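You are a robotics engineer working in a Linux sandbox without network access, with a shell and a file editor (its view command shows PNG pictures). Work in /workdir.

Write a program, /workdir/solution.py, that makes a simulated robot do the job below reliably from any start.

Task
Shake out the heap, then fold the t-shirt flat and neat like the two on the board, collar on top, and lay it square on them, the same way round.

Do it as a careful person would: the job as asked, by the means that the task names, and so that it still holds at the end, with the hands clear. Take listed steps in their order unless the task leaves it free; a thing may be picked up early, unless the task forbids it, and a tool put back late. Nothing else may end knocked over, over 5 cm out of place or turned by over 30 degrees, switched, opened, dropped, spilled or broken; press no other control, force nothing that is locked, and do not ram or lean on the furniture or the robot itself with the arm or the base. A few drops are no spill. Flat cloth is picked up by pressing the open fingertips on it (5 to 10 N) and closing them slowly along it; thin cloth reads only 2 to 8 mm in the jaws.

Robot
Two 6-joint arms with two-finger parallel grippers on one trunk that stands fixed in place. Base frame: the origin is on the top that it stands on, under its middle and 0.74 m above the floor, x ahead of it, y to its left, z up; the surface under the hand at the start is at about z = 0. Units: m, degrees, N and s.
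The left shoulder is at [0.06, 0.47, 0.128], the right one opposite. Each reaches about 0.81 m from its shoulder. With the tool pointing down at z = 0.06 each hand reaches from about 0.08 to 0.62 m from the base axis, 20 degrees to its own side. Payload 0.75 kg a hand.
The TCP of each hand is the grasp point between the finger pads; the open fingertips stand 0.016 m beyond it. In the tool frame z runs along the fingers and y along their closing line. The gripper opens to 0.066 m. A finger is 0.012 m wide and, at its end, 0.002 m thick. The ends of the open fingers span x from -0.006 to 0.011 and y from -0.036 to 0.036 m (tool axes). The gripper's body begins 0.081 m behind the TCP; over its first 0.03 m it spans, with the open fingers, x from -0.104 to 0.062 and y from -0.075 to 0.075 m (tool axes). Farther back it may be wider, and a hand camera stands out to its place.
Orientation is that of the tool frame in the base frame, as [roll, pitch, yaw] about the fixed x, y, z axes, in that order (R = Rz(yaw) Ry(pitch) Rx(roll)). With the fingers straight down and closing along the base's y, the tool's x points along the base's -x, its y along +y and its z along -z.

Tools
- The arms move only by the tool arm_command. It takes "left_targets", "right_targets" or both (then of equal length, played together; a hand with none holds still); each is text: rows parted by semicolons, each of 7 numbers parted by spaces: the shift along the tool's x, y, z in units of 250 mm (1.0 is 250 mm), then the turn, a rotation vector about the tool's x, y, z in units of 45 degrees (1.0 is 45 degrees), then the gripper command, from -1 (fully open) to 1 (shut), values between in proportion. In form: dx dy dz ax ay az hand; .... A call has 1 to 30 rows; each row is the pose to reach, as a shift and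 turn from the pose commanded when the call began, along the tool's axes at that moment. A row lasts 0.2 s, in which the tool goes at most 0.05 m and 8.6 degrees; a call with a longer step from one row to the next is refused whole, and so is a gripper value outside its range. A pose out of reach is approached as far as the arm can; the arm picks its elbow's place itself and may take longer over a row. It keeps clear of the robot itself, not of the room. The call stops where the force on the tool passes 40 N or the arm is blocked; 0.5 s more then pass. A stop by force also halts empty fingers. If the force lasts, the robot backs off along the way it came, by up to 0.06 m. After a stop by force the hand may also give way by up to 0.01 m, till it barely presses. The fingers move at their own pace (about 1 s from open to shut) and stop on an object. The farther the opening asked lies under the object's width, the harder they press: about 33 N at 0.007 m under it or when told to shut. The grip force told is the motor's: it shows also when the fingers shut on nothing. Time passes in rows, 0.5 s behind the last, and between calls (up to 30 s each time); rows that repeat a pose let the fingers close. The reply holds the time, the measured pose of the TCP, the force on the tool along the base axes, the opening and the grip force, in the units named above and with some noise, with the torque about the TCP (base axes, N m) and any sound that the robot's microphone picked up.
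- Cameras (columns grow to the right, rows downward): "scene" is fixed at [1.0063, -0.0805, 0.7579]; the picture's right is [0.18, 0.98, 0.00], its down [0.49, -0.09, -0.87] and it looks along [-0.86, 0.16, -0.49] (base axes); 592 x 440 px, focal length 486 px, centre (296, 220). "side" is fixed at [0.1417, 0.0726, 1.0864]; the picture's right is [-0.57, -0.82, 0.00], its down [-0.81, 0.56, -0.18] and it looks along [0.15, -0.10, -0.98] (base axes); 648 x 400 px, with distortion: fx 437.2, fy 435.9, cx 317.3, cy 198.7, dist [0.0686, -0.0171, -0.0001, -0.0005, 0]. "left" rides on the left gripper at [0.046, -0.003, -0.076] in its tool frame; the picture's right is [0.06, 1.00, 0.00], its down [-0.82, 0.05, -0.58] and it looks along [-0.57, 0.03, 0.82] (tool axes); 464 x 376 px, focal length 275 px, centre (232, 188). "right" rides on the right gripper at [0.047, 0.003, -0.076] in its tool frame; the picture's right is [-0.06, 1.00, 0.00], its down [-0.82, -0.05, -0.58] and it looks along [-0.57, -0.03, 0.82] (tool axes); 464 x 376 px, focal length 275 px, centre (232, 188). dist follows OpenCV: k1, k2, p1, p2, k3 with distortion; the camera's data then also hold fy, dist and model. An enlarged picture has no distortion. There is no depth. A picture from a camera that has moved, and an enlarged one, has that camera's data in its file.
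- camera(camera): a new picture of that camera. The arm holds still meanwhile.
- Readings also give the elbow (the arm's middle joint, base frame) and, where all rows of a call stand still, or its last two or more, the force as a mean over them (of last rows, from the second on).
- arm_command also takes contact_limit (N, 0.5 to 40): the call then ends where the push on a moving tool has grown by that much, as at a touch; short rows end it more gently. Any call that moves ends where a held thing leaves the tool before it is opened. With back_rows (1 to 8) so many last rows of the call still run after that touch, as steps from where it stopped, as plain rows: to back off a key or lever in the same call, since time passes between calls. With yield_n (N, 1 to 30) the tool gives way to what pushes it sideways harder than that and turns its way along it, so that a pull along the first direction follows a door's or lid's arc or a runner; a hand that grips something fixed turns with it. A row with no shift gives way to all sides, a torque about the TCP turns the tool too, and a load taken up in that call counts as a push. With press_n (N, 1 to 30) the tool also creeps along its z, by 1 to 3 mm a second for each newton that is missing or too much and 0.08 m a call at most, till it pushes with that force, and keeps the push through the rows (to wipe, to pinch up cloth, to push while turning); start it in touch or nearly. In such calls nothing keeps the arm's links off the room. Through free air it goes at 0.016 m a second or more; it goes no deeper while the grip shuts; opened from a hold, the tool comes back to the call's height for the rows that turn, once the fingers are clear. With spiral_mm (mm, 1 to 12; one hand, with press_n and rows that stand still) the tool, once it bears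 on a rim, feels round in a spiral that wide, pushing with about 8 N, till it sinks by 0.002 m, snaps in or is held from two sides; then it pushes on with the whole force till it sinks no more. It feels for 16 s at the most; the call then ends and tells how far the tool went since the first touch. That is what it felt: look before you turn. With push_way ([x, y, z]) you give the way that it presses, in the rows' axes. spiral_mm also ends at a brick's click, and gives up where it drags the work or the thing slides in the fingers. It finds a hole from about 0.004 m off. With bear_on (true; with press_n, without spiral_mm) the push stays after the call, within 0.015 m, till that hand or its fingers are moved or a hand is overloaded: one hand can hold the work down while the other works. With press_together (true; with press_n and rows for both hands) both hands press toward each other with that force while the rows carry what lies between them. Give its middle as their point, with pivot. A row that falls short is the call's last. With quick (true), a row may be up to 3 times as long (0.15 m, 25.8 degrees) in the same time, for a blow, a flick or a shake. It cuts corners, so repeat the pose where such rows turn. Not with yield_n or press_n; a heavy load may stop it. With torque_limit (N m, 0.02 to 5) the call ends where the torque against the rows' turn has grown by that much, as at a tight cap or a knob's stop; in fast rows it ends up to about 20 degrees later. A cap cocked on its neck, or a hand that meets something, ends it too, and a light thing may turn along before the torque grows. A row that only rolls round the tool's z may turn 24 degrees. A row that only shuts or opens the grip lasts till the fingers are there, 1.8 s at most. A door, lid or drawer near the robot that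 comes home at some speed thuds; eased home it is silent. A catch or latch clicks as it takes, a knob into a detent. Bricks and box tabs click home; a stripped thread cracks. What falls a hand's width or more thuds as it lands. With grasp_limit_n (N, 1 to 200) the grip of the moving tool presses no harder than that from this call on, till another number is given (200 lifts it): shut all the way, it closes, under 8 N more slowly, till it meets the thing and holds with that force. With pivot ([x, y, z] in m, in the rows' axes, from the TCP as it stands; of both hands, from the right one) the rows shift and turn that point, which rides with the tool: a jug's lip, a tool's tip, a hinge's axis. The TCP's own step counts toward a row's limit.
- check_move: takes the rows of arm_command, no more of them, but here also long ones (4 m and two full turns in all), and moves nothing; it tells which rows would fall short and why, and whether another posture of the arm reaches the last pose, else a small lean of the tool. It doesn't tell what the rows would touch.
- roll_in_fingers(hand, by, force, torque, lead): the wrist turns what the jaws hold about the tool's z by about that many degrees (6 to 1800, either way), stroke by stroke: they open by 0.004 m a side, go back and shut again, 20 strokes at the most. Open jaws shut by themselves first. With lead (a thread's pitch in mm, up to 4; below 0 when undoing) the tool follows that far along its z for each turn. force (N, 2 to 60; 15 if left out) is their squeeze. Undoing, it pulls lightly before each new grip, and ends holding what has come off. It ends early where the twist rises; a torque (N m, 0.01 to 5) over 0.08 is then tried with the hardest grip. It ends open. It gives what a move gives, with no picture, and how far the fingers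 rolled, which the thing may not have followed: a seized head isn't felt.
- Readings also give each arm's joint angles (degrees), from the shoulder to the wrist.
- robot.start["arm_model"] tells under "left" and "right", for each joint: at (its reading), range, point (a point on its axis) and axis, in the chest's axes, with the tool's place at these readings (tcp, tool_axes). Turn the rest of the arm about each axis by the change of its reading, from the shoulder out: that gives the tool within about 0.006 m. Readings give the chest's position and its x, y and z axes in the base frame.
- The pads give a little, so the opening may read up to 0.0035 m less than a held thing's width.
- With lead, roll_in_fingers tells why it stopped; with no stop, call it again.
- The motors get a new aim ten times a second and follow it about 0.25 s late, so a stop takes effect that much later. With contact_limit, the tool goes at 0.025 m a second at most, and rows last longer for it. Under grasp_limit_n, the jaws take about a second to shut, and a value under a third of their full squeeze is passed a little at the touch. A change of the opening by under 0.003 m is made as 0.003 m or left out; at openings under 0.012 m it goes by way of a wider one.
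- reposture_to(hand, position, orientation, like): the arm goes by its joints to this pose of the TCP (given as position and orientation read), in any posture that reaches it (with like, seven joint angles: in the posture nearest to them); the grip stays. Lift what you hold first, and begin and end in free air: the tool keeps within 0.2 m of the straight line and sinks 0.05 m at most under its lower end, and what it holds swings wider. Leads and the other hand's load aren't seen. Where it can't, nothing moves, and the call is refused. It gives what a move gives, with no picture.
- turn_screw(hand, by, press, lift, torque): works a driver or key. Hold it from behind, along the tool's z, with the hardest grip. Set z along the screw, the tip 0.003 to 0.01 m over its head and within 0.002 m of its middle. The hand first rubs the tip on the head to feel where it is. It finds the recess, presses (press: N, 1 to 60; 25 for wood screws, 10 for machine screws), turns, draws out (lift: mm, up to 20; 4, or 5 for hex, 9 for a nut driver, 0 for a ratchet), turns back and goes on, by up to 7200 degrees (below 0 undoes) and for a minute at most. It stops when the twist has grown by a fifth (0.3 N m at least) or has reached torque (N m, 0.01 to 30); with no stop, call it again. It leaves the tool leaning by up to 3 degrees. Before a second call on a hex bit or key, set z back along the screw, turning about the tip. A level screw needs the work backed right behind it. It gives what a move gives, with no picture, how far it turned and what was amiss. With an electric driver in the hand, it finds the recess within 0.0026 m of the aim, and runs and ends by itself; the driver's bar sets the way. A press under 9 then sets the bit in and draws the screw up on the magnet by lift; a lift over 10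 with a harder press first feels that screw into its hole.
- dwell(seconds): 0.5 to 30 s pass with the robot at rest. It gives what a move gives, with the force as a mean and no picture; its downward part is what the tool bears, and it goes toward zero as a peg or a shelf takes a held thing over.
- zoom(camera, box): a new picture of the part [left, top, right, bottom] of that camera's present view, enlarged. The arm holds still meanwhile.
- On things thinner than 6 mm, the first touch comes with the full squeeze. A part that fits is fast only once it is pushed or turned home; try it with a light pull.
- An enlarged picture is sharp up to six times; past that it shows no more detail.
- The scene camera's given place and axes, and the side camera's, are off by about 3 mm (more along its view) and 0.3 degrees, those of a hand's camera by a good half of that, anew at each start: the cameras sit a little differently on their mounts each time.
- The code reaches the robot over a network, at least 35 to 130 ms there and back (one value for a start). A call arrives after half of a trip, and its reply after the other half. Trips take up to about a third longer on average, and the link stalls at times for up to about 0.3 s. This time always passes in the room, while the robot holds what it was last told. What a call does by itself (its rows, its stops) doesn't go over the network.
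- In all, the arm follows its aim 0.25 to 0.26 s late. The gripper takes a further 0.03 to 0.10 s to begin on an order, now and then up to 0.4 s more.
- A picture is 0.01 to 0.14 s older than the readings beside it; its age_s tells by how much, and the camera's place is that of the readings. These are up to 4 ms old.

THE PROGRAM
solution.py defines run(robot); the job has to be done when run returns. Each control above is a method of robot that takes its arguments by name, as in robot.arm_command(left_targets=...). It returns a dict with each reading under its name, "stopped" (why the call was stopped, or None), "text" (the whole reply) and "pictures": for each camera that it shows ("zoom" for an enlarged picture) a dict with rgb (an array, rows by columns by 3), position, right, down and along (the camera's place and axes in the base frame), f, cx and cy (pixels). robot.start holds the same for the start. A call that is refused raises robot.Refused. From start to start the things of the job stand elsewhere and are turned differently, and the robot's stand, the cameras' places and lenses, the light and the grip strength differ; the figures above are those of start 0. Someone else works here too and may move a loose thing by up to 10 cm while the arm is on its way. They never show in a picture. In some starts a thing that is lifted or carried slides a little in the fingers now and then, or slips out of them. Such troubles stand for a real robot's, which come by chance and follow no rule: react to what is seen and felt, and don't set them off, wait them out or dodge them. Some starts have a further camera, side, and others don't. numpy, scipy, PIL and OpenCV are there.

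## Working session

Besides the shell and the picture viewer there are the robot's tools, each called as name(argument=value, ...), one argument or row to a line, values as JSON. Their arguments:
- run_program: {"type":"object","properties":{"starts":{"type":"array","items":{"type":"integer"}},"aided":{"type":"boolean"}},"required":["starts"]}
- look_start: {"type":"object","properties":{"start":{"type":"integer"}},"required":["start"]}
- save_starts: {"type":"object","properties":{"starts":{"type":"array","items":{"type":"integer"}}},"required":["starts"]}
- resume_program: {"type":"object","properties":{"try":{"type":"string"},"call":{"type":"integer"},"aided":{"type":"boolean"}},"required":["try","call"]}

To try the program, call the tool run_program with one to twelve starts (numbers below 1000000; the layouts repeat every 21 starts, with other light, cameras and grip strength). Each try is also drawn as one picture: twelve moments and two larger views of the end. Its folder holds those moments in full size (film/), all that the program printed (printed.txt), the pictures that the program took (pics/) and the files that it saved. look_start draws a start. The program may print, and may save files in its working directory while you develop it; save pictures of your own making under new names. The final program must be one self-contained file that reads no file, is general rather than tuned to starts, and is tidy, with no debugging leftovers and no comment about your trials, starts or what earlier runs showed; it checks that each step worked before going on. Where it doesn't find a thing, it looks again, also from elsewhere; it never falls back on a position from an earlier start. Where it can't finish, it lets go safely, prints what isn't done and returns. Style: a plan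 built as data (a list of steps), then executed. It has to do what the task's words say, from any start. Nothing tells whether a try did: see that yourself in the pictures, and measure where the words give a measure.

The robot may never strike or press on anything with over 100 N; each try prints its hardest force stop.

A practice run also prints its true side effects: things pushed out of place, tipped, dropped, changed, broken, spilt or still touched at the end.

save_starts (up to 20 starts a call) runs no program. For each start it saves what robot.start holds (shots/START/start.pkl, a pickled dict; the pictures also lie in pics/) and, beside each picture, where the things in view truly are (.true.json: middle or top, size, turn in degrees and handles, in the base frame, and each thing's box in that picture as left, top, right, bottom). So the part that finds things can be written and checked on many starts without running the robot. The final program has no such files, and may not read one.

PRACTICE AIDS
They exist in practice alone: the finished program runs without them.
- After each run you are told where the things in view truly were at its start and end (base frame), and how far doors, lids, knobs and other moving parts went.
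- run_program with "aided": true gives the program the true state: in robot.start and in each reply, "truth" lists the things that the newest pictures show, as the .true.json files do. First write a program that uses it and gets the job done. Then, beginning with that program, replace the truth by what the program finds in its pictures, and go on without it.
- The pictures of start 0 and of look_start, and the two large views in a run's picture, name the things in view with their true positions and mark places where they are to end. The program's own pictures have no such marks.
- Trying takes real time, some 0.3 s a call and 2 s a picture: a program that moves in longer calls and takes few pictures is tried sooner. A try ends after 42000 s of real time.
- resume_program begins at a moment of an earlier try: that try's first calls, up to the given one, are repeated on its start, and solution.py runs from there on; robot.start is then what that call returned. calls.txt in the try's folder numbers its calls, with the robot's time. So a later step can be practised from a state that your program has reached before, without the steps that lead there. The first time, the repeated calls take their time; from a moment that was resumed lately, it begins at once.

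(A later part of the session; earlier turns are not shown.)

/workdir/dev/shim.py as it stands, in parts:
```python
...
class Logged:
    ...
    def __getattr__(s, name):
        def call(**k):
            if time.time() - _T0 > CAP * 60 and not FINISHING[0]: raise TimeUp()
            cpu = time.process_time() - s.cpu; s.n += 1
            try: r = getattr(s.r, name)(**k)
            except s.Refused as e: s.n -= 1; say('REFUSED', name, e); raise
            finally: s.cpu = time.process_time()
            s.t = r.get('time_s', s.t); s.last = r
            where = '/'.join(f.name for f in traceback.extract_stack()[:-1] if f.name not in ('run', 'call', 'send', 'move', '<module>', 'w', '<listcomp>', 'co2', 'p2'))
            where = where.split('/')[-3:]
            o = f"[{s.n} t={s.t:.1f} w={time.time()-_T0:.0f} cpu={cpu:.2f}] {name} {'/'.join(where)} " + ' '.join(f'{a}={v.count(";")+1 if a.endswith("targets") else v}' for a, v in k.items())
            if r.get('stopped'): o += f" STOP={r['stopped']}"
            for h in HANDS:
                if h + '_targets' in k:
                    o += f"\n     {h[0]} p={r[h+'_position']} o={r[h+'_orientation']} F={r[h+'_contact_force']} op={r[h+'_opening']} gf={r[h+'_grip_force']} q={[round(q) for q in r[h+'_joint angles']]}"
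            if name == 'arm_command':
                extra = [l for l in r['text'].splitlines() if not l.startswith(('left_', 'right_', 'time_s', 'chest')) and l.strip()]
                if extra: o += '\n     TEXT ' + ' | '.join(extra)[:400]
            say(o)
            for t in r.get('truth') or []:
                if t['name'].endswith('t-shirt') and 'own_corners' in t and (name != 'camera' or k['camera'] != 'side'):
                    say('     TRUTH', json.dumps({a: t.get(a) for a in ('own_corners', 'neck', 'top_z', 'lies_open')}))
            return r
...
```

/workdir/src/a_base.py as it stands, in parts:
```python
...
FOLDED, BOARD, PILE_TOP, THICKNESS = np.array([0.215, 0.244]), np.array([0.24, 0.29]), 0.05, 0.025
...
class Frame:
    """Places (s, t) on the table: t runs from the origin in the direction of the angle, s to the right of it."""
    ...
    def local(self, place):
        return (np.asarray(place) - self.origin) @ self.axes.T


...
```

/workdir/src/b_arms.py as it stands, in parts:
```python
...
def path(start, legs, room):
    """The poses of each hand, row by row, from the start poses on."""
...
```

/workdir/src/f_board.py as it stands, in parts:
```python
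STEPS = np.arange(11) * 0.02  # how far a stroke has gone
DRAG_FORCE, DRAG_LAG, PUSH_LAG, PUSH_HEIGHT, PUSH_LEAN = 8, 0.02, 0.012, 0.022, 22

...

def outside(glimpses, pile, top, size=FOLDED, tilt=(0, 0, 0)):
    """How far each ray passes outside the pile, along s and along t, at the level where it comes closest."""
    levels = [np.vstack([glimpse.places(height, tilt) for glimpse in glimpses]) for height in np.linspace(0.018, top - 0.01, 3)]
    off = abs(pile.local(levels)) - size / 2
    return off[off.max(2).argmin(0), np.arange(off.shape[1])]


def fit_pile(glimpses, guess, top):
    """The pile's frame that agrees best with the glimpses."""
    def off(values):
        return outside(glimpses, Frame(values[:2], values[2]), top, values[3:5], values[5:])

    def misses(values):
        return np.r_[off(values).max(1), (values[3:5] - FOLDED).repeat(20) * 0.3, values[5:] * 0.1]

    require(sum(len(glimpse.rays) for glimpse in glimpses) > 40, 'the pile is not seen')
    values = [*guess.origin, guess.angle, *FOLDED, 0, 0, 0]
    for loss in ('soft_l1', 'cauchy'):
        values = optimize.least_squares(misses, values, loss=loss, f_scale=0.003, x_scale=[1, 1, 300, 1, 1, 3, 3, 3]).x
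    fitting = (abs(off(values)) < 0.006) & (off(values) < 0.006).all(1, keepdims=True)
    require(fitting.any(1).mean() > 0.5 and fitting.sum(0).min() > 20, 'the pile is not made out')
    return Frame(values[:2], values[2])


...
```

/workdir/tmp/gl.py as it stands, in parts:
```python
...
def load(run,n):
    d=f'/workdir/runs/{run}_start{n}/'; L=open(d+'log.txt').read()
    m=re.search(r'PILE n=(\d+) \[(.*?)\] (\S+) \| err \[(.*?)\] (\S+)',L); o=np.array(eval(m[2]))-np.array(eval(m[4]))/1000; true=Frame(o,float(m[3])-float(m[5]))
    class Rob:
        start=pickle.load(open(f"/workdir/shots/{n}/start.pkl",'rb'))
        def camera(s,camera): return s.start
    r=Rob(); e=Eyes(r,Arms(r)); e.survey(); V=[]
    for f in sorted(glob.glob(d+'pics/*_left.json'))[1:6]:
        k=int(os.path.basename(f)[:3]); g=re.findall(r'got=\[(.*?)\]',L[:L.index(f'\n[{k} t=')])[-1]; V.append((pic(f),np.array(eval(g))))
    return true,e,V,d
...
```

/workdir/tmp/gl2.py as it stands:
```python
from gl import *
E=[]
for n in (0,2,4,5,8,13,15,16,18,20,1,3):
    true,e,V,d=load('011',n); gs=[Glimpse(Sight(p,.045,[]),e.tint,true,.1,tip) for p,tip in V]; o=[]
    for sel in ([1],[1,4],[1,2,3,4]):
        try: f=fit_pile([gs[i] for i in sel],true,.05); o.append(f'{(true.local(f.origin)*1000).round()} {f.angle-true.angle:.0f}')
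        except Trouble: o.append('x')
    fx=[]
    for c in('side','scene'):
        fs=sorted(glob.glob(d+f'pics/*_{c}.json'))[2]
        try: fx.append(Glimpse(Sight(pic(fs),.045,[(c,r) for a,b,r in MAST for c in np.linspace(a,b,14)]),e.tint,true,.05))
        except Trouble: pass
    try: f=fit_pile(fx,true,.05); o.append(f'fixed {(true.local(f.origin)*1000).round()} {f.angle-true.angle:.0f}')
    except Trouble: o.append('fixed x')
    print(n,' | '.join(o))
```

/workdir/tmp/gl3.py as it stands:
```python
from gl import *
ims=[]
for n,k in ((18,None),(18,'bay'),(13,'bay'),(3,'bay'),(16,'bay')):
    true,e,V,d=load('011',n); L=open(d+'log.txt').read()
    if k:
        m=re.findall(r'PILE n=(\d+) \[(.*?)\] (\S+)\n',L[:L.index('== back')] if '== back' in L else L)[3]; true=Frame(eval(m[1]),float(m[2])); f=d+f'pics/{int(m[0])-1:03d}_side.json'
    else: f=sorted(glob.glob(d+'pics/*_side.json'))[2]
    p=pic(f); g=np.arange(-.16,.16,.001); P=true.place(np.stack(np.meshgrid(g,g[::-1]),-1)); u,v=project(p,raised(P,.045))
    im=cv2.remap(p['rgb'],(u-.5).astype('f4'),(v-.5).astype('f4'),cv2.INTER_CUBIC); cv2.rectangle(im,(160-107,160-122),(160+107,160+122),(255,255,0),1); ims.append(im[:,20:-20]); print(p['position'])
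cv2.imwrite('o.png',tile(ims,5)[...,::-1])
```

```bash
cd /workdir/tmp; python - <<'E'
s=open('gl3.py').read()
a=s.index("        m=re.findall"); b=s.index("    else: f=")
s=s[:a]+"""        m=[m for m in re.findall(r'PILE n=(\\d+) \\[(.*?)\\] (\\S+)\\n',L.split('== back')[0]) if os.path.exists(d+f'pics/{int(m[0])-1:03d}_side.json')][-1]; true=Frame(eval(m[1]),float(m[2])); f=d+f'pics/{int(m[0])-1:03d}_side.json'\n"""+s[b:]
s=s.replace("(18,'bay'),(13,'bay'),(3,'bay'),(16,'bay')","(4,'bay'),(20,'bay'),(5,'bay'),(16,'bay')")
open('gl3.py','w').write(s)
s=open('../dev/shim.py').read()
s=s.replace("""            if r.get('stopped'): o +=""","""            for cam, p in (r.get('pictures') or {}).items() if name in ('camera', 'zoom') else ():
                cv2.imwrite(f'my{s.n:03d}_{cam}.png', p['rgb'][..., ::-1]); json.dump({a: np.asarray(v).tolist() for a, v in p.items() if a != 'rgb'}, open(f'my{s.n:03d}_{cam}.json', 'w'))
            if r.get('stopped'): o +=""")
open('../dev/shim.py','w').write(s)
E
python gl3.py && echo OK
```

```text
[ 0.1286 -0.0354  1.1016]
[ 0.1338 -0.1996  1.4566]Traceback (most recent call last):
  File "/workdir/tmp/gl3.py", line 6, in <module>
    m=[m for m in re.findall(r'PILE n=(\d+) \[(.*?)\] (\S+)\n',L.split('== back')[0]) if os.path.exists(d+f'pics/{int(m[0])-1:03d}_side.json')][-1]; true=Frame(eval(m[1]),float(m[2])); f=d+f'pics/{int(m[0])-1:03d}_side.json'
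      ~~~~~~~~~~~~~~~~~~~~~~~~~~~~~~~~~~~~~~~~~~~~~~~~~~~~~~~~~~~~~~~~~~~~~~~~~~~~~~~~~~~~~~~~~~~~~~~~~~~~~~~~~~~~~~~~~~~~~~~~~~~~~~~~~~~~~~~~~^^^^
IndexError: list index out of range
```

```bash
cd /workdir/tmp; sed -i "s/(4,'bay'),(20,'bay'),(5,'bay'),(16,'bay')/(4,'bay'),(5,'bay'),(8,'bay'),(1,'bay')/; s/^    if k:/    if k and not any(os.path.exists(d+f'pics\/{int(m)-1:03d}_side.json') for m in re.findall(r'PILE n=(\\\\d+) \\\\[.*?\\\\] \\\\S+\\\\n',L.split('== back')[0])): continue\n    if k:/" gl3.py; python gl3.py && echo OK
```

```text
[ 0.1286 -0.0354  1.1016]
[ 0.1338 -0.1996  1.4566]
[0.0117 0.1244 1.438 ]
OK
```

View /workdir/tmp/o.png

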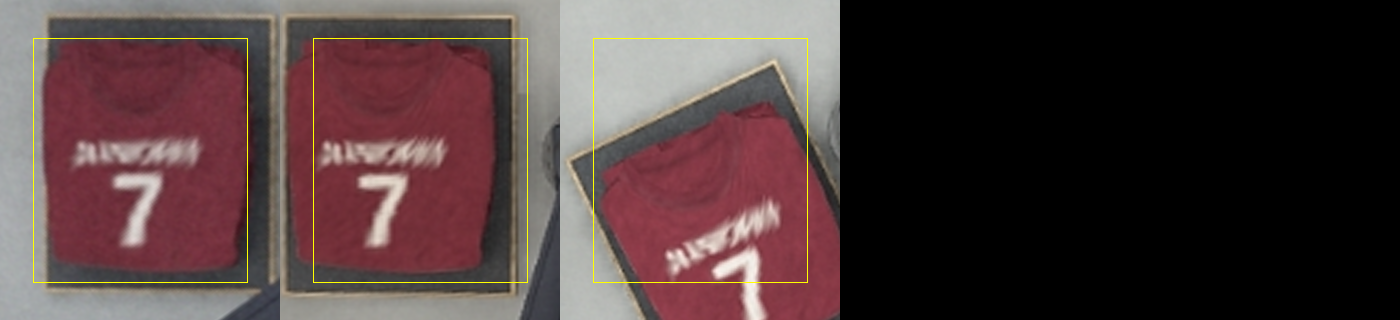

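```bash
cd /workdir; python - <<'E'
def sub(f,a,b):
    s=open('src/'+f).read(); assert a in s,(f,a); open('src/'+f,'w').write(s.replace(a,b,1))
sub('f_board.py',"def outside(glimpses, pile, top, size=FOLDED, tilt=(0, 0, 0)):","def outside(glimpses, pile, top, size=SHOWN, tilt=(0, 0, 0)):")
sub('f_board.py',"""    off = abs(pile.local(levels)) - size / 2
""","""    local = pile.local(levels)
    off = abs(local) - size / 2 + np.maximum(-local[..., 1:], 0) * (TAPER, 0)
""")
sub('f_board.py',"(values[3:5] - FOLDED).repeat(20)","(values[3:5] - SHOWN).repeat(20)")
sub('f_board.py',"guess.angle, *FOLDED, 0, 0, 0]","guess.angle, *SHOWN, 0, 0, 0]")
sub('f_board.py',"STEPS = np.arange(11) * 0.02  # how far a stroke has gone\n","SHOWN, TAPER = np.array([0.205, 0.231]), 0.06  # the pile's outline, which narrows toward its lower end\nSTEPS = np.arange(14) * 0.015  # how far a stroke has gone\n")
E
cd tmp; python gl2.py; python gl.py 13 3 0 1; grep -E "PILE|^==" ../runs/011_start4/log.txt | cut -c1-70 | head; ls ../runs/011_start4/pics/*side.png | xargs -n1 basename | tr '\n' ' '
```

```text
0 [ 6. -5.] 6 | [ 3. -1.] 4 | [-6. -1.] -0 | fixed [-7.  2.] -3
2 [-9. -5.] -2 | [18. -3.] 5 | [4. 8.] -2 | fixed x
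4 [-29. -10.] -2 | [28. -8.] 17 | [-13. -14.] -4 | fixed x
5 [-3. -7.] -1 | [ 7. -1.] 2 | [-2.  4.] -4 | fixed [3. 1.] -3
8 [ -9. -12.] -0 | [ 6. -8.] 2 | [ 1. -7.] 1 | fixed [-1.  8.] -2
13 [-28. -11.] -7 | [ 12. -10.] 4 | [  5. -10.] 2 | fixed [1. 1.] -0
15 [-26. -19.] -2 | [ 12. -18.] 10 | [ -3. -21.] -1 | fixed [-7.  0.] 0
16 [-7. -7.] -0 | [-11.  -2.] -3 | [-11.  -1.] -4 | fixed [4. 1.] -1
18 [-2.  1.] 0 | [25.  0.] 7 | [5. 8.] -1 | fixed [2. 1.] -1
20 [-15. -28.] 1 | [ 19. -15.] 10 | [  4. -21.] -2 | fixed [-6. 18.] -2
1 [-6. 14.] 0 | [52. 19.] 17 | [-3. 21.] -6 | fixed [-14.  -6.] -3
3 [-33.  -6.] -3 | [35. 16.] 18 | [-19.   1.] -9 | fixed [-6. -1.] -3
13 [4.1 2.7 7.4] -17 r3.2 | [3.7 1.4 7.8] -23 r1.4 | [5.3 4.4 7.3] -24 r1.4 | [5.4 3.8 8. ] -21 r3.6
3 [-1.6 -1.4  5.3] -12 r2.3 | [-3.7 -1.2  3.8] -10 r1.4 | [ 0.6 -2.1  4.9] -21 r1.5 | [-0.2 -0.9  4.3] -11 r1.6
0 [ 2.7  2.8 -4.2] -15 r2.1 | [ 1.9  2.5 -4. ] -15 r1.3 | [ 4.3  3.7 -3.6] -21 r1.4 | [ 2.4  2.3 -4.9] -15 r1.3
1 [-2.5  2.3  0.4] -2 r1.7 | [-2.5  3.5 -0.7] -7 r1.6 | [-1.6  0.8  0.8] -10 r1.8 | [-1.9  2.3 -0.9] 3 r1.4
== look the table over t=0 n=0
== fetch t=1 n=3
  PILE n=15 [-0.362, 0.145] 40.6 | err [-19.0, -3.0] -0 | err [-15.0, 
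  PILE n=25 [-0.148, 0.187] 19.8 | err [-5.0, 13.0] -5 | err [-1.0, 12
  PILE n=32 [-0.015, 0.2] 8.6
  PILE n=39 [-0.002, 0.246] 1.1
  PILE n=46 [0.016, 0.201] -2.3
  PILE n=53 [0.01, 0.171] -3.5
== back t=58 n=53
  PILE n=60 [-0.083, 0.176] -0.2
000_side.png 002_side.png 004_side.png 036_side.png 044_side.png 052_side.png 060_side.png 068_side.png 097_side.png 
```

```bash
cd /workdir/tmp; python - <<'E'
s=open('gl.py').read()
s=s.replace("""    for f in sorted(glob.glob(d+'pics/*_left.json'))[1:6]:
        k=int(os.path.basename(f)[:3]); g=""","""    for f,k in zip(sorted(glob.glob(d+'pics/*_left.json'))[1:6],re.findall(r'\\[(\\d+) t=.*camera=left',L)):
        g=""")
open('gl.py','w').write(s)
E
python gl2.py; python gl.py 13 3 0 1; sed -n 8,16p ../runs/011_start4/calls.txt | cut -c1-90
```

```text
0 [ 6. -5.] 6 | [ 3. -1.] 4 | [-6. -1.] -0 | fixed [-7.  2.] -3
2 [-9. -5.] -2 | [18. -3.] 5 | [4. 8.] -2 | fixed x
4 [-29. -10.] -2 | [28. -8.] 17 | [-13. -14.] -4 | fixed x
5 [-3. -7.] -1 | [ 7. -1.] 2 | [-2.  4.] -4 | fixed [3. 1.] -3
8 [ -9. -12.] -0 | [ 6. -8.] 2 | [ 1. -7.] 1 | fixed [-1.  8.] -2
13 [-28. -11.] -7 | [ 12. -10.] 4 | [  5. -10.] 2 | fixed [1. 1.] -0
15 [-26. -19.] -2 | [ 12. -18.] 10 | [ -3. -21.] -1 | fixed [-7.  0.] 0
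16 [-7. -7.] -0 | [-11.  -2.] -3 | [-11.  -1.] -4 | fixed [4. 1.] -1
18 [-2.  1.] 0 | [25.  0.] 7 | [5. 8.] -1 | fixed [2. 1.] -1
20 [-15. -28.] 1 | [ 19. -15.] 10 | [  4. -21.] -2 | fixed [-6. 18.] -2
1 [-6. 14.] 0 | [52. 19.] 17 | [-3. 21.] -6 | fixed [-14.  -6.] -3
3 [-33.  -6.] -3 | [35. 16.] 18 | [-19.   1.] -9 | fixed [-6. -1.] -3
13 [4.1 2.7 7.4] -17 r3.2 | [3.7 1.4 7.8] -23 r1.4 | [5.3 4.4 7.3] -24 r1.4 | [5.4 3.8 8. ] -21 r3.6
3 [-1.6 -1.4  5.3] -12 r2.3 | [-3.7 -1.2  3.8] -10 r1.4 | [ 0.6 -2.1  4.9] -21 r1.5 | [-0.2 -0.9  4.3] -11 r1.6
0 [ 2.7  2.8 -4.2] -15 r2.1 | [ 1.9  2.5 -4. ] -15 r1.3 | [ 4.3  3.7 -3.6] -21 r1.4 | [ 2.4  2.3 -4.9] -15 r1.3
1 [-2.5  2.3  0.4] -2 r1.7 | [-2.5  3.5 -0.7] -7 r1.6 | [-1.6  0.8  0.8] -10 r1.8 | [-1.9  2.3 -0.9] 3 r1.4
8 5.9 s arm_command
9 6.0 s camera
10 7.2 s arm_command
11 7.2 s camera
12 8.7 s arm_command
13 8.7 s camera
14 10.2 s arm_command
15 10.2 s camera
16 11.8 s arm_command
```

```bash
cd /workdir; wc -l src/*.py dev/*.py sim/*.py
```

```text
   156 src/a_base.py
   211 src/b_arms.py
   150 src/c_eyes.py
    88 src/d_shape.py
   213 src/e_hands.py
   202 src/f_board.py
   279 src/g_job.py
    12 dev/build.py
    28 dev/dry.py
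    18 dev/e1.py
    27 dev/e2.py
    82 dev/e3.py
    50 dev/e4.py
    30 dev/e5.py
    34 dev/e6.py
    16 dev/e7.py
   157 dev/lib0.py
   100 dev/shim.py
   353 sim/cloth.py
   269 sim/fake.py
   100 sim/h.py
   174 sim/jit.py
    21 sim/l1.py
    32 sim/l2.py
    13 sim/l3.py
    12 sim/l4.py
    71 sim/lab.py
    18 sim/mkheap.py
    18 sim/mkheap1.py
    26 sim/t1.py
     7 sim/t2.py
    30 sim/t3.py
    19 sim/t4.py
     8 sim/whole.py
  3024 total
```

```bash
cd /workdir; cat src/a_base.py src/b_arms.py
```

```text
"""Shake out a heaped T-shirt, fold it and lay it on the pile of folded ones.

Lengths are in metres and angles in degrees, in the robot's base frame. A place on the shirt
is given as (s, t) from its middle: t runs toward the collar, s to the right of that, seen from above.
"""
import contextlib
import functools
import itertools

import cv2
import numpy as np
from scipy import ndimage, optimize
from scipy.spatial.transform import Rotation

# The robot.
HANDS = ('left', 'right')
SHOULDER = {'left': np.array([0.06, 0.47, 0.128]), 'right': np.array([0.06, -0.47, 0.128])}
UPPER_ARM, FOREARM, HAND, FINGERTIP = 0.3058, 0.3, 0.2, 0.016
JAWS, EMPTY_JAWS, ROW_TIME = 0.066, 0.0004, 0.2
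CLUTTER = 0.095  # nothing on the table stands higher
MAST = [((0, 0, 0), (0, 0, 0.05), 0.05), ((0, 0, 0.08), (-0.16, 0, 0.58), 0.032), ((-0.135, -0.04, 0.67), (-0.135, 0, 0.67), 0.075)]
HAND_BALLS = np.array([(0, -0.018, -0.01, 0.012), (0, 0.018, -0.01, 0.012), (0, -0.035, -0.056, 0.02), (0, 0.035, -0.056, 0.02),
                       (0, -0.05, -0.115, 0.028), (0, 0.05, -0.115, 0.028), (-0.077, 0, -0.115, 0.03), (0.04, 0, -0.11, 0.024),
                       (0, 0, -0.165, 0.04), (0, 0, -0.216, 0.035)])

# The shirt: half of its body, one sleeve, and the folded ones on the pile.
SIDE, HEM, COLLAR = 0.168, -0.22, 0.22
BODY = np.array([(0, HEM), (SIDE, HEM), (SIDE, 0.185), (0.054, COLLAR), (0, 0.2)])
SLEEVE = np.array([(SIDE, 0.06), (0.212, 0.035), (0.265, 0.135), (SIDE, 0.185)])
FOLDED, BOARD, PILE_TOP, THICKNESS = np.array([0.215, 0.244]), np.array([0.24, 0.29]), 0.05, 0.025
INSET, PINCH = 0.02, 0.036  # an edge is pinched this far inside, from this opening
SIDE_FOLD, LENGTH = FOLDED[0] / 2, 0.24  # the cross fold lies that far from the collar
FOLD_GRIPS = np.array([0.022, 0.18])  # a side fold is held that far from the cross fold
HEM_GRIP, CUFF_GRIP, SHOULDER_GRIP = np.array([(0.154, -0.206), (0.245, 0.12), (0.15, 0.168)])

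# The map of the table: rows run along x, columns along y.
CELL, ORIGIN, CELLS = 0.0025, np.array([-0.58, -0.52]), 480
GRID = ORIGIN + CELL * np.stack(np.mgrid[:CELLS, :CELLS], -1)


class Trouble(Exception):
    """A step did not work as planned."""


class Miss(Trouble):
    """A step did not get hold of the shirt, and can simply be begun again."""


def require(condition, complaint):
    if not condition:
        raise Trouble(complaint)


def unit(v):
    return np.asarray(v, float) / (np.linalg.norm(v, axis=-1, keepdims=True) + 1e-12)


def heading(angle):
    return np.stack([np.cos(np.radians(angle)), np.sin(np.radians(angle))], -1)


def bearing(v):
    v = np.asarray(v)
    return np.degrees(np.arctan2(v[..., 1], v[..., 0]))


def wrap(angle, period=360):
    return (angle + period / 2) % period - period / 2


def distance(a, b):
    return np.linalg.norm(np.asarray(a) - b, axis=-1)


def raised(xy, z):
    xy = np.asarray(xy, float)
    return np.concatenate([xy, np.zeros_like(xy[..., :1]) + np.asarray(z)[..., None]], -1)


def from_segment(points, a, b):
    a, along = np.asarray(a, float), np.subtract(b, a)
    share = np.clip((points - a) @ along / (along @ along + 1e-12), 0, 1)
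    return distance(points, a + share[..., None] * along)


def lookup(field, xy):
    cell = np.clip(np.rint((np.asarray(xy)[..., :2] - ORIGIN) / CELL).astype(int), 0, CELLS - 1)
    return field[cell[..., 0], cell[..., 1]]


def painted(polygon):
    cells = np.rint((np.asarray(polygon)[:, ::-1] - ORIGIN[::-1]) / CELL * 16).astype(np.int32)
    return cv2.fillPoly(np.zeros((CELLS, CELLS), np.uint8), [cells], 1, shift=4) > 0


def depth_in(mask):
    """Distance from the mask's border: positive inside, negative outside."""
    inside, outside = (cv2.distanceTransform(m.astype(np.uint8), cv2.DIST_L2, 5) for m in (mask, ~mask))
    return np.clip(np.where(mask, inside - 0.5, 0.5 - outside) * CELL, -9, 9)


def grown(mask, by):
    return depth_in(mask) > -by


def largest(mask, weight=None):
    labels, count = ndimage.label(mask)
    if not count:
        return mask
    return labels == 1 + np.argmax(ndimage.sum(mask if weight is None else weight, labels, range(1, count + 1)))


def hull(mask):
    return painted(cv2.convexHull(GRID[mask].astype(np.float32))[:, 0]) if mask.any() else mask


def area(mask):
    return mask.sum() * CELL ** 2


class Frame:
    """Places (s, t) on the table: t runs from the origin in the direction of the angle, s to the right of it."""

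    def __init__(self, origin, angle):
        self.origin, self.angle = np.array(origin, float), angle
        self.axes = heading(np.array([angle - 90, angle]))

    def place(self, local):
        return self.origin + np.asarray(local) @ self.axes

    def local(self, place):
        return (np.asarray(place) - self.origin) @ self.axes.T


BAY = Frame((0.015, 0.18), -5)  # beside the mast, where both hands reach the pile


def lattice(half_s, half_t, step):
    s, t = (np.linspace(-half, half, 2 * int(round(half / step)) + 1) for half in (half_s, half_t))
    return np.stack(np.meshgrid(s, t), -1).reshape(-1, 2)


def corners(frame, size):
    return frame.place(np.array([(-1, -1), (1, -1), (1, 1), (-1, 1)]) * size / 2)


def best_frame(rate, middle, angles, reach, step):
    """The best of the frames near a place, and its rating. rate is given a map from local places to rows of places."""
    origins, best = middle + lattice(reach, reach, step), (-np.inf, None)
    for angle in angles:
        ratings = rate(lambda local: origins[:, None] + Frame((0, 0), angle).place(np.reshape(local, (-1, 2))))
        if ratings.max() > best[0]:
            best = ratings.max(), Frame(origins[ratings.argmax()], angle)
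    return best[1], best[0]


# Poses. A pose is the place of the fingertips, three angles and the opening of the jaws. The tilt leans
# the fingers away from their shoulder, the lean sideways, and the roll turns the hand about them.
X, Y, Z, TILT, LEAN, ROLL, OPENING = range(7)


def pose(place, tilt=0, lean=0, roll=0, opening=0):
    return np.array([*place, tilt, lean, roll, opening], float)


def changed(old, xy=None, z=None, tilt=None, lean=None, roll=None, opening=None):
    new = old.copy()
    for part, value in zip((np.s_[:2], Z, TILT, LEAN, ROLL, OPENING), (xy, z, tilt, lean, roll, opening)):
        if value is not None:
            new[..., part] = value
    return new


def other(hand):
    return HANDS[hand == 'left']


def azimuth(hand, place):
    return bearing(np.asarray(place)[..., :2] - SHOULDER[hand][:2])


def tool_axes(hand, poses):
    angles = np.column_stack([azimuth(hand, poses), 180 - poses[:, TILT], poses[:, LEAN]])
    roll = Rotation.from_euler('z', poses[:, ROLL, None], degrees=True)
    return (Rotation.from_euler('ZYX', angles, degrees=True) * roll).as_matrix()


def poses_from(hand, tip, axes, opening):
    """The poses with the fingertips at one place and the given stack of tool axes."""
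    own = Rotation.from_euler('z', -azimuth(hand, tip), degrees=True) * Rotation.from_matrix(axes)
    return np.array([pose(tip, wrap(180 - a), b, c, opening) for a, b, c in own.as_euler('YXZ', degrees=True)])


def skeleton(hand, poses):
    """Tool axes, wrist and elbow for each pose, and whether the joints allow it."""
    axes = tool_axes(hand, poses)
    wrist = poses[:, :3] - (HAND + FINGERTIP) * axes[:, :, 2]
    arm = wrist - SHOULDER[hand]
    span = np.linalg.norm(arm, axis=1)
    out = np.linalg.norm(arm[:, :2], axis=1)
    upper = np.arctan2(out, arm[:, 2]) - np.arccos(np.clip((UPPER_ARM ** 2 + span ** 2 - FOREARM ** 2) / (2 * UPPER_ARM * span), -1, 1))
    elbow = SHOULDER[hand] + UPPER_ARM * raised(unit(arm[:, :2]) * np.sin(upper)[:, None], np.cos(upper))
    forearm, hinge = unit(wrist - elbow), unit(np.cross((0, 0, 1), arm))
    along, under, aside = ((way * axes[:, :, 2]).sum(1) for way in (forearm, np.cross(hinge, forearm), hinge))
    bend, twist = np.degrees([np.arccos(along.clip(-1, 1)), abs(np.arctan2(aside, under))])
    ahead = (arm[:, :2] * heading(azimuth(hand, poses))).sum(1)
    allowed = (span < 0.598) & (span > 0.13) & (ahead > 0.08) & (abs(np.degrees(upper) + 5) < 82) & (bend > 9) & (bend < 121)
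    return axes, wrist, elbow, allowed & (twist < 70) & (abs(poses[:, ROLL]) + twist < 165)


def balls(hand, poses):
    """The hand and its arm as balls: their centres for each pose, and their radii."""
    axes, wrist, elbow, _ = skeleton(hand, poses)
    centres = poses[:, None, :3] + np.einsum('nij,kj->nki', axes, HAND_BALLS[:, :3])
    links = [a + (b - a) * share for a, b in ((wrist, elbow), (elbow, SHOULDER[hand])) for share in np.arange(1, 7) / 6]
    return np.concatenate([centres, np.stack(links, 1)], 1), np.r_[HAND_BALLS[:, 3], [0.033] * len(links)]


def clearance(hand, poses, room):
    """The gap that each pose leaves to the robot and to the room: maps of the distance from things, with their heights."""
    centres, radii = balls(hand, poses)
    gaps = [from_segment(centres, a, b) - radii - radius for a, b, radius in MAST]
    centres, radii = centres[:, :len(HAND_BALLS)], HAND_BALLS[:, 3]
    for shoulder in SHOULDER.values():
        gaps.append(from_segment(centres, shoulder * [1, 1, -1], shoulder) - radii - 0.075)
        gaps.append(np.maximum(distance(centres[..., :2], shoulder[:2]) - 0.115, centres[..., 2] - 0.035) - radii)
    gaps += [np.maximum(lookup(field, centres), centres[..., 2] - height) - radii for field, height in room]
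    gaps.append((centres[..., 2] - radii)[:, 2:])
    _, wrist, _, allowed = skeleton(hand, poses)
    return np.where(allowed, np.minimum(np.concatenate(gaps, 1).min(1), 0.592 - distance(wrist, SHOULDER[hand])), -1)


def gap_between(poses):
    """The gap between the two arms, for each pair of their poses."""
    (a, radii), (b, _) = (balls(hand, poses[hand]) for hand in HANDS)
    squares = (a * a).sum(2)[:, :, None] + (b * b).sum(2)[:, None] - 2 * a @ b.transpose(0, 2, 1)
    return (np.sqrt(abs(squares)) - radii[:, None] - radii).min((1, 2))


def leg(poses, speed=0.25, swing=False, rows=1):
    """A stretch of a move: a pose for each moving hand, reached on a line or by a swing round its shoulder."""
    return dict(poses=poses, speed=speed, swing=swing, rows=rows)


SHARES = np.linspace(0, 1, 21)
SHIFTS = np.array([pose((0, 0, 0), tilt, lean) for tilt in range(-56, 81, 8) for lean in range(-36, 37, 12)])


def between(hand, start, end, swing):
    """Poses from start to end that bend round the mast. In a wide swing the arm draws in first, to pass the other arm."""
    poses = changed(start + (end - start) * SHARES[:, None], opening=end[OPENING])
    centre, angles = SHOULDER[hand][:2], azimuth(hand, [start, end])
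    if swing and np.ptp(angles) > 15:
        first, last = distance([start[:2], end[:2]], centre)
        radii = np.interp(SHARES, (0, 0.35, 0.65, 1), (first, min(first, 0.32), min(last, 0.32), last))
        poses[:, :2] = centre + heading(np.interp(SHARES, (0.2, 0.8), angles)) * radii[:, None]
    aside = poses[:, :2] - np.column_stack([np.interp(poses[:, Z], (0.08, 0.58), (0, MAST[1][1][0])), 0 * SHARES])
    gaps = distance(aside, 0)
    poses[:, :2] += unit(aside) * np.maximum(min(gaps[0], gaps[-1], 0.14) - gaps, 0)[:, None]
    return poses


def eased(hand, poses, rivals, room):
    """The poses, tilted and leant as little and as smoothly as it takes to keep in reach and clear of the other arm's."""
    def gaps(own, others):
        return np.minimum(clearance(hand, own, room), gap_between({hand: own, other(hand): others}) - 0.008)

    if distance(poses[0, :3], poses[-1, :3]) < 0.05:
        return poses
    plain = gaps(poses, rivals)
    if plain.min() >= min(plain[0], plain[-1], 0.012) - 0.002 and plain[-1] > -0.01:
        return poses
    trials = poses[1:, None] + SHIFTS
    trials[abs(trials[..., LEAN]) < 6, LEAN] = 0
    lack = np.clip(0.015 - gaps(trials.reshape(-1, 7), np.repeat(rivals[1:], len(SHIFTS), 0)), 0, 0.06)
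    costs = 2000 * lack.reshape(len(trials), -1) + distance(SHIFTS, 0) / 50
    if plain[-1] > -0.01:
        trials[-1], costs[-1] = poses[-1], 1000 * distance(SHIFTS, 0)
    changes = (distance(SHIFTS[:, None], SHIFTS) / 12) ** 2
    totals, onward = [changes[distance(SHIFTS, 0).argmin()] + costs[0]], 0
    for cost in costs[1:]:
        totals.append((totals[-1] + changes).min(1) + cost)
    for i in reversed(range(len(costs))):
        best = np.argmin(totals[i] + onward)
        poses[i + 1], onward = trials[i, best], changes[best]
    return poses


def path(start, legs, room):
    """The poses of each hand, row by row, from the start poses on."""
    rows = {hand: start[hand][None] for hand in HANDS}
    for stretch in legs:
        fine = {hand: between(hand, rows[hand][-1], stretch['poses'].get(hand, rows[hand][-1]), stretch['swing']) for hand in HANDS}
        step, turn = min(stretch['speed'] * ROW_TIME, 0.14), np.clip(stretch['speed'] * 50, 7.5, 22)
        effort = 1e-6
        for hand in stretch['poses']:
            poses = fine[hand] = eased(hand, fine[hand], fine[other(hand)], room)
            turns = Rotation.from_matrix(tool_axes(hand, poses))
            effort = np.maximum(effort, distance(poses[1:, :3], poses[:-1, :3]) / step)
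            effort = np.maximum(effort, np.degrees((turns[1:] * turns[:-1].inv()).magnitude()) / turn)
        effort = np.r_[0, effort.cumsum()]
        count = max(stretch['rows'], int(np.ceil(effort[-1] - 0.02)))
        marks = np.arange(1, count + 1) / count * effort[-1]
        for hand in HANDS:
            rows[hand] = np.vstack([rows[hand], np.column_stack([np.interp(marks, effort, part) for part in fine[hand].T])])
    return rows


class Arms:
    """Moves the hands along legs and keeps track of what they were told and where they are."""

    def __init__(self, robot):
        self.robot, self.reading, self.room = robot, robot.start, []
        self.aim = {hand: self.measured(hand) for hand in HANDS}
        for hand in HANDS:
            self.aim[hand][OPENING] = JAWS if self.aim[hand][OPENING] > 0.02 else 0

    def measured(self, hand):
        axes = Rotation.from_euler('xyz', self.reading[hand + '_orientation'], degrees=True).as_matrix()
        tip = self.reading[hand + '_position'] + FINGERTIP * axes[:, 2]
        return poses_from(hand, tip, axes[None], self.reading[hand + '_opening'])[0]

    def holds(self, hand):
        return self.aim[hand][OPENING] == 0 and self.reading[hand + '_opening'] > EMPTY_JAWS

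    def move(self, *legs, **options):
        """Play the legs. Tells whether they ended at the touch that the options ask for."""
        rows = path(self.aim, legs, self.room)
        hands = [hand for hand in HANDS if any(hand in stretch['poses'] for stretch in legs)]
        turns = {hand: Rotation.from_matrix(tool_axes(hand, rows[hand])) for hand in hands}
        first, total = 0, len(rows['left']) - 1
        while first < total:
            last = min(first + 30, total)
            while any((turns[hand][first:last + 1] * turns[hand][first].inv()).magnitude().max() > 2.9 for hand in hands):
                last -= 1
            if self.send({hand: rows[hand][first:last + 1] for hand in hands}, options):
                return True
            first = last
        return False

    def send(self, rows, options):
        targets, quick = {}, False
        for hand, poses in rows.items():
            axes = tool_axes(hand, poses)
            shifts = (poses[:, :3] - FINGERTIP * axes[:, :, 2] - poses[0, :3] + FINGERTIP * axes[0, :, 2]) @ axes[0]
            turns = Rotation.from_matrix(axes[0].T @ axes)
            quick |= distance(shifts[1:], shifts[:-1]).max() > 0.0495 or (turns[1:] * turns[:-1].inv()).magnitude().max() > 0.148
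            table = np.column_stack([shifts / 0.25, turns.as_rotvec() * 4 / np.pi, 1 - 2 * poses[:, OPENING] / JAWS])[1:]
            targets[hand + '_targets'] = '; '.join(' '.join(f'{value:.5f}' for value in row) for row in table)
        try:
            self.reading = self.robot.arm_command(**targets, **options, **({'quick': True} if quick else {}))
        except self.robot.Refused as refusal:
            raise Trouble(f'a move was refused: {refusal}')
        stopped = self.reading['stopped']
        lag = max(distance(self.measured(hand)[:3], poses[-1, :3]) for hand, poses in rows.items())
        short = lag > (0.02 if 'out of reach' in self.reading['text'] else 0.08)
        for hand, poses in rows.items():
            self.aim[hand] = poses[-1].copy()
            if stopped or short or 'press_n' in options:
                self.aim[hand][:OPENING] = self.measured(hand)[:OPENING]
        if stopped and 'contact_limit' in options:
            return True
        if stopped or (short and 'press_n' not in options):
            raise Trouble(f'a move was stopped: {stopped}' if stopped else 'a move fell short')
        return False
```

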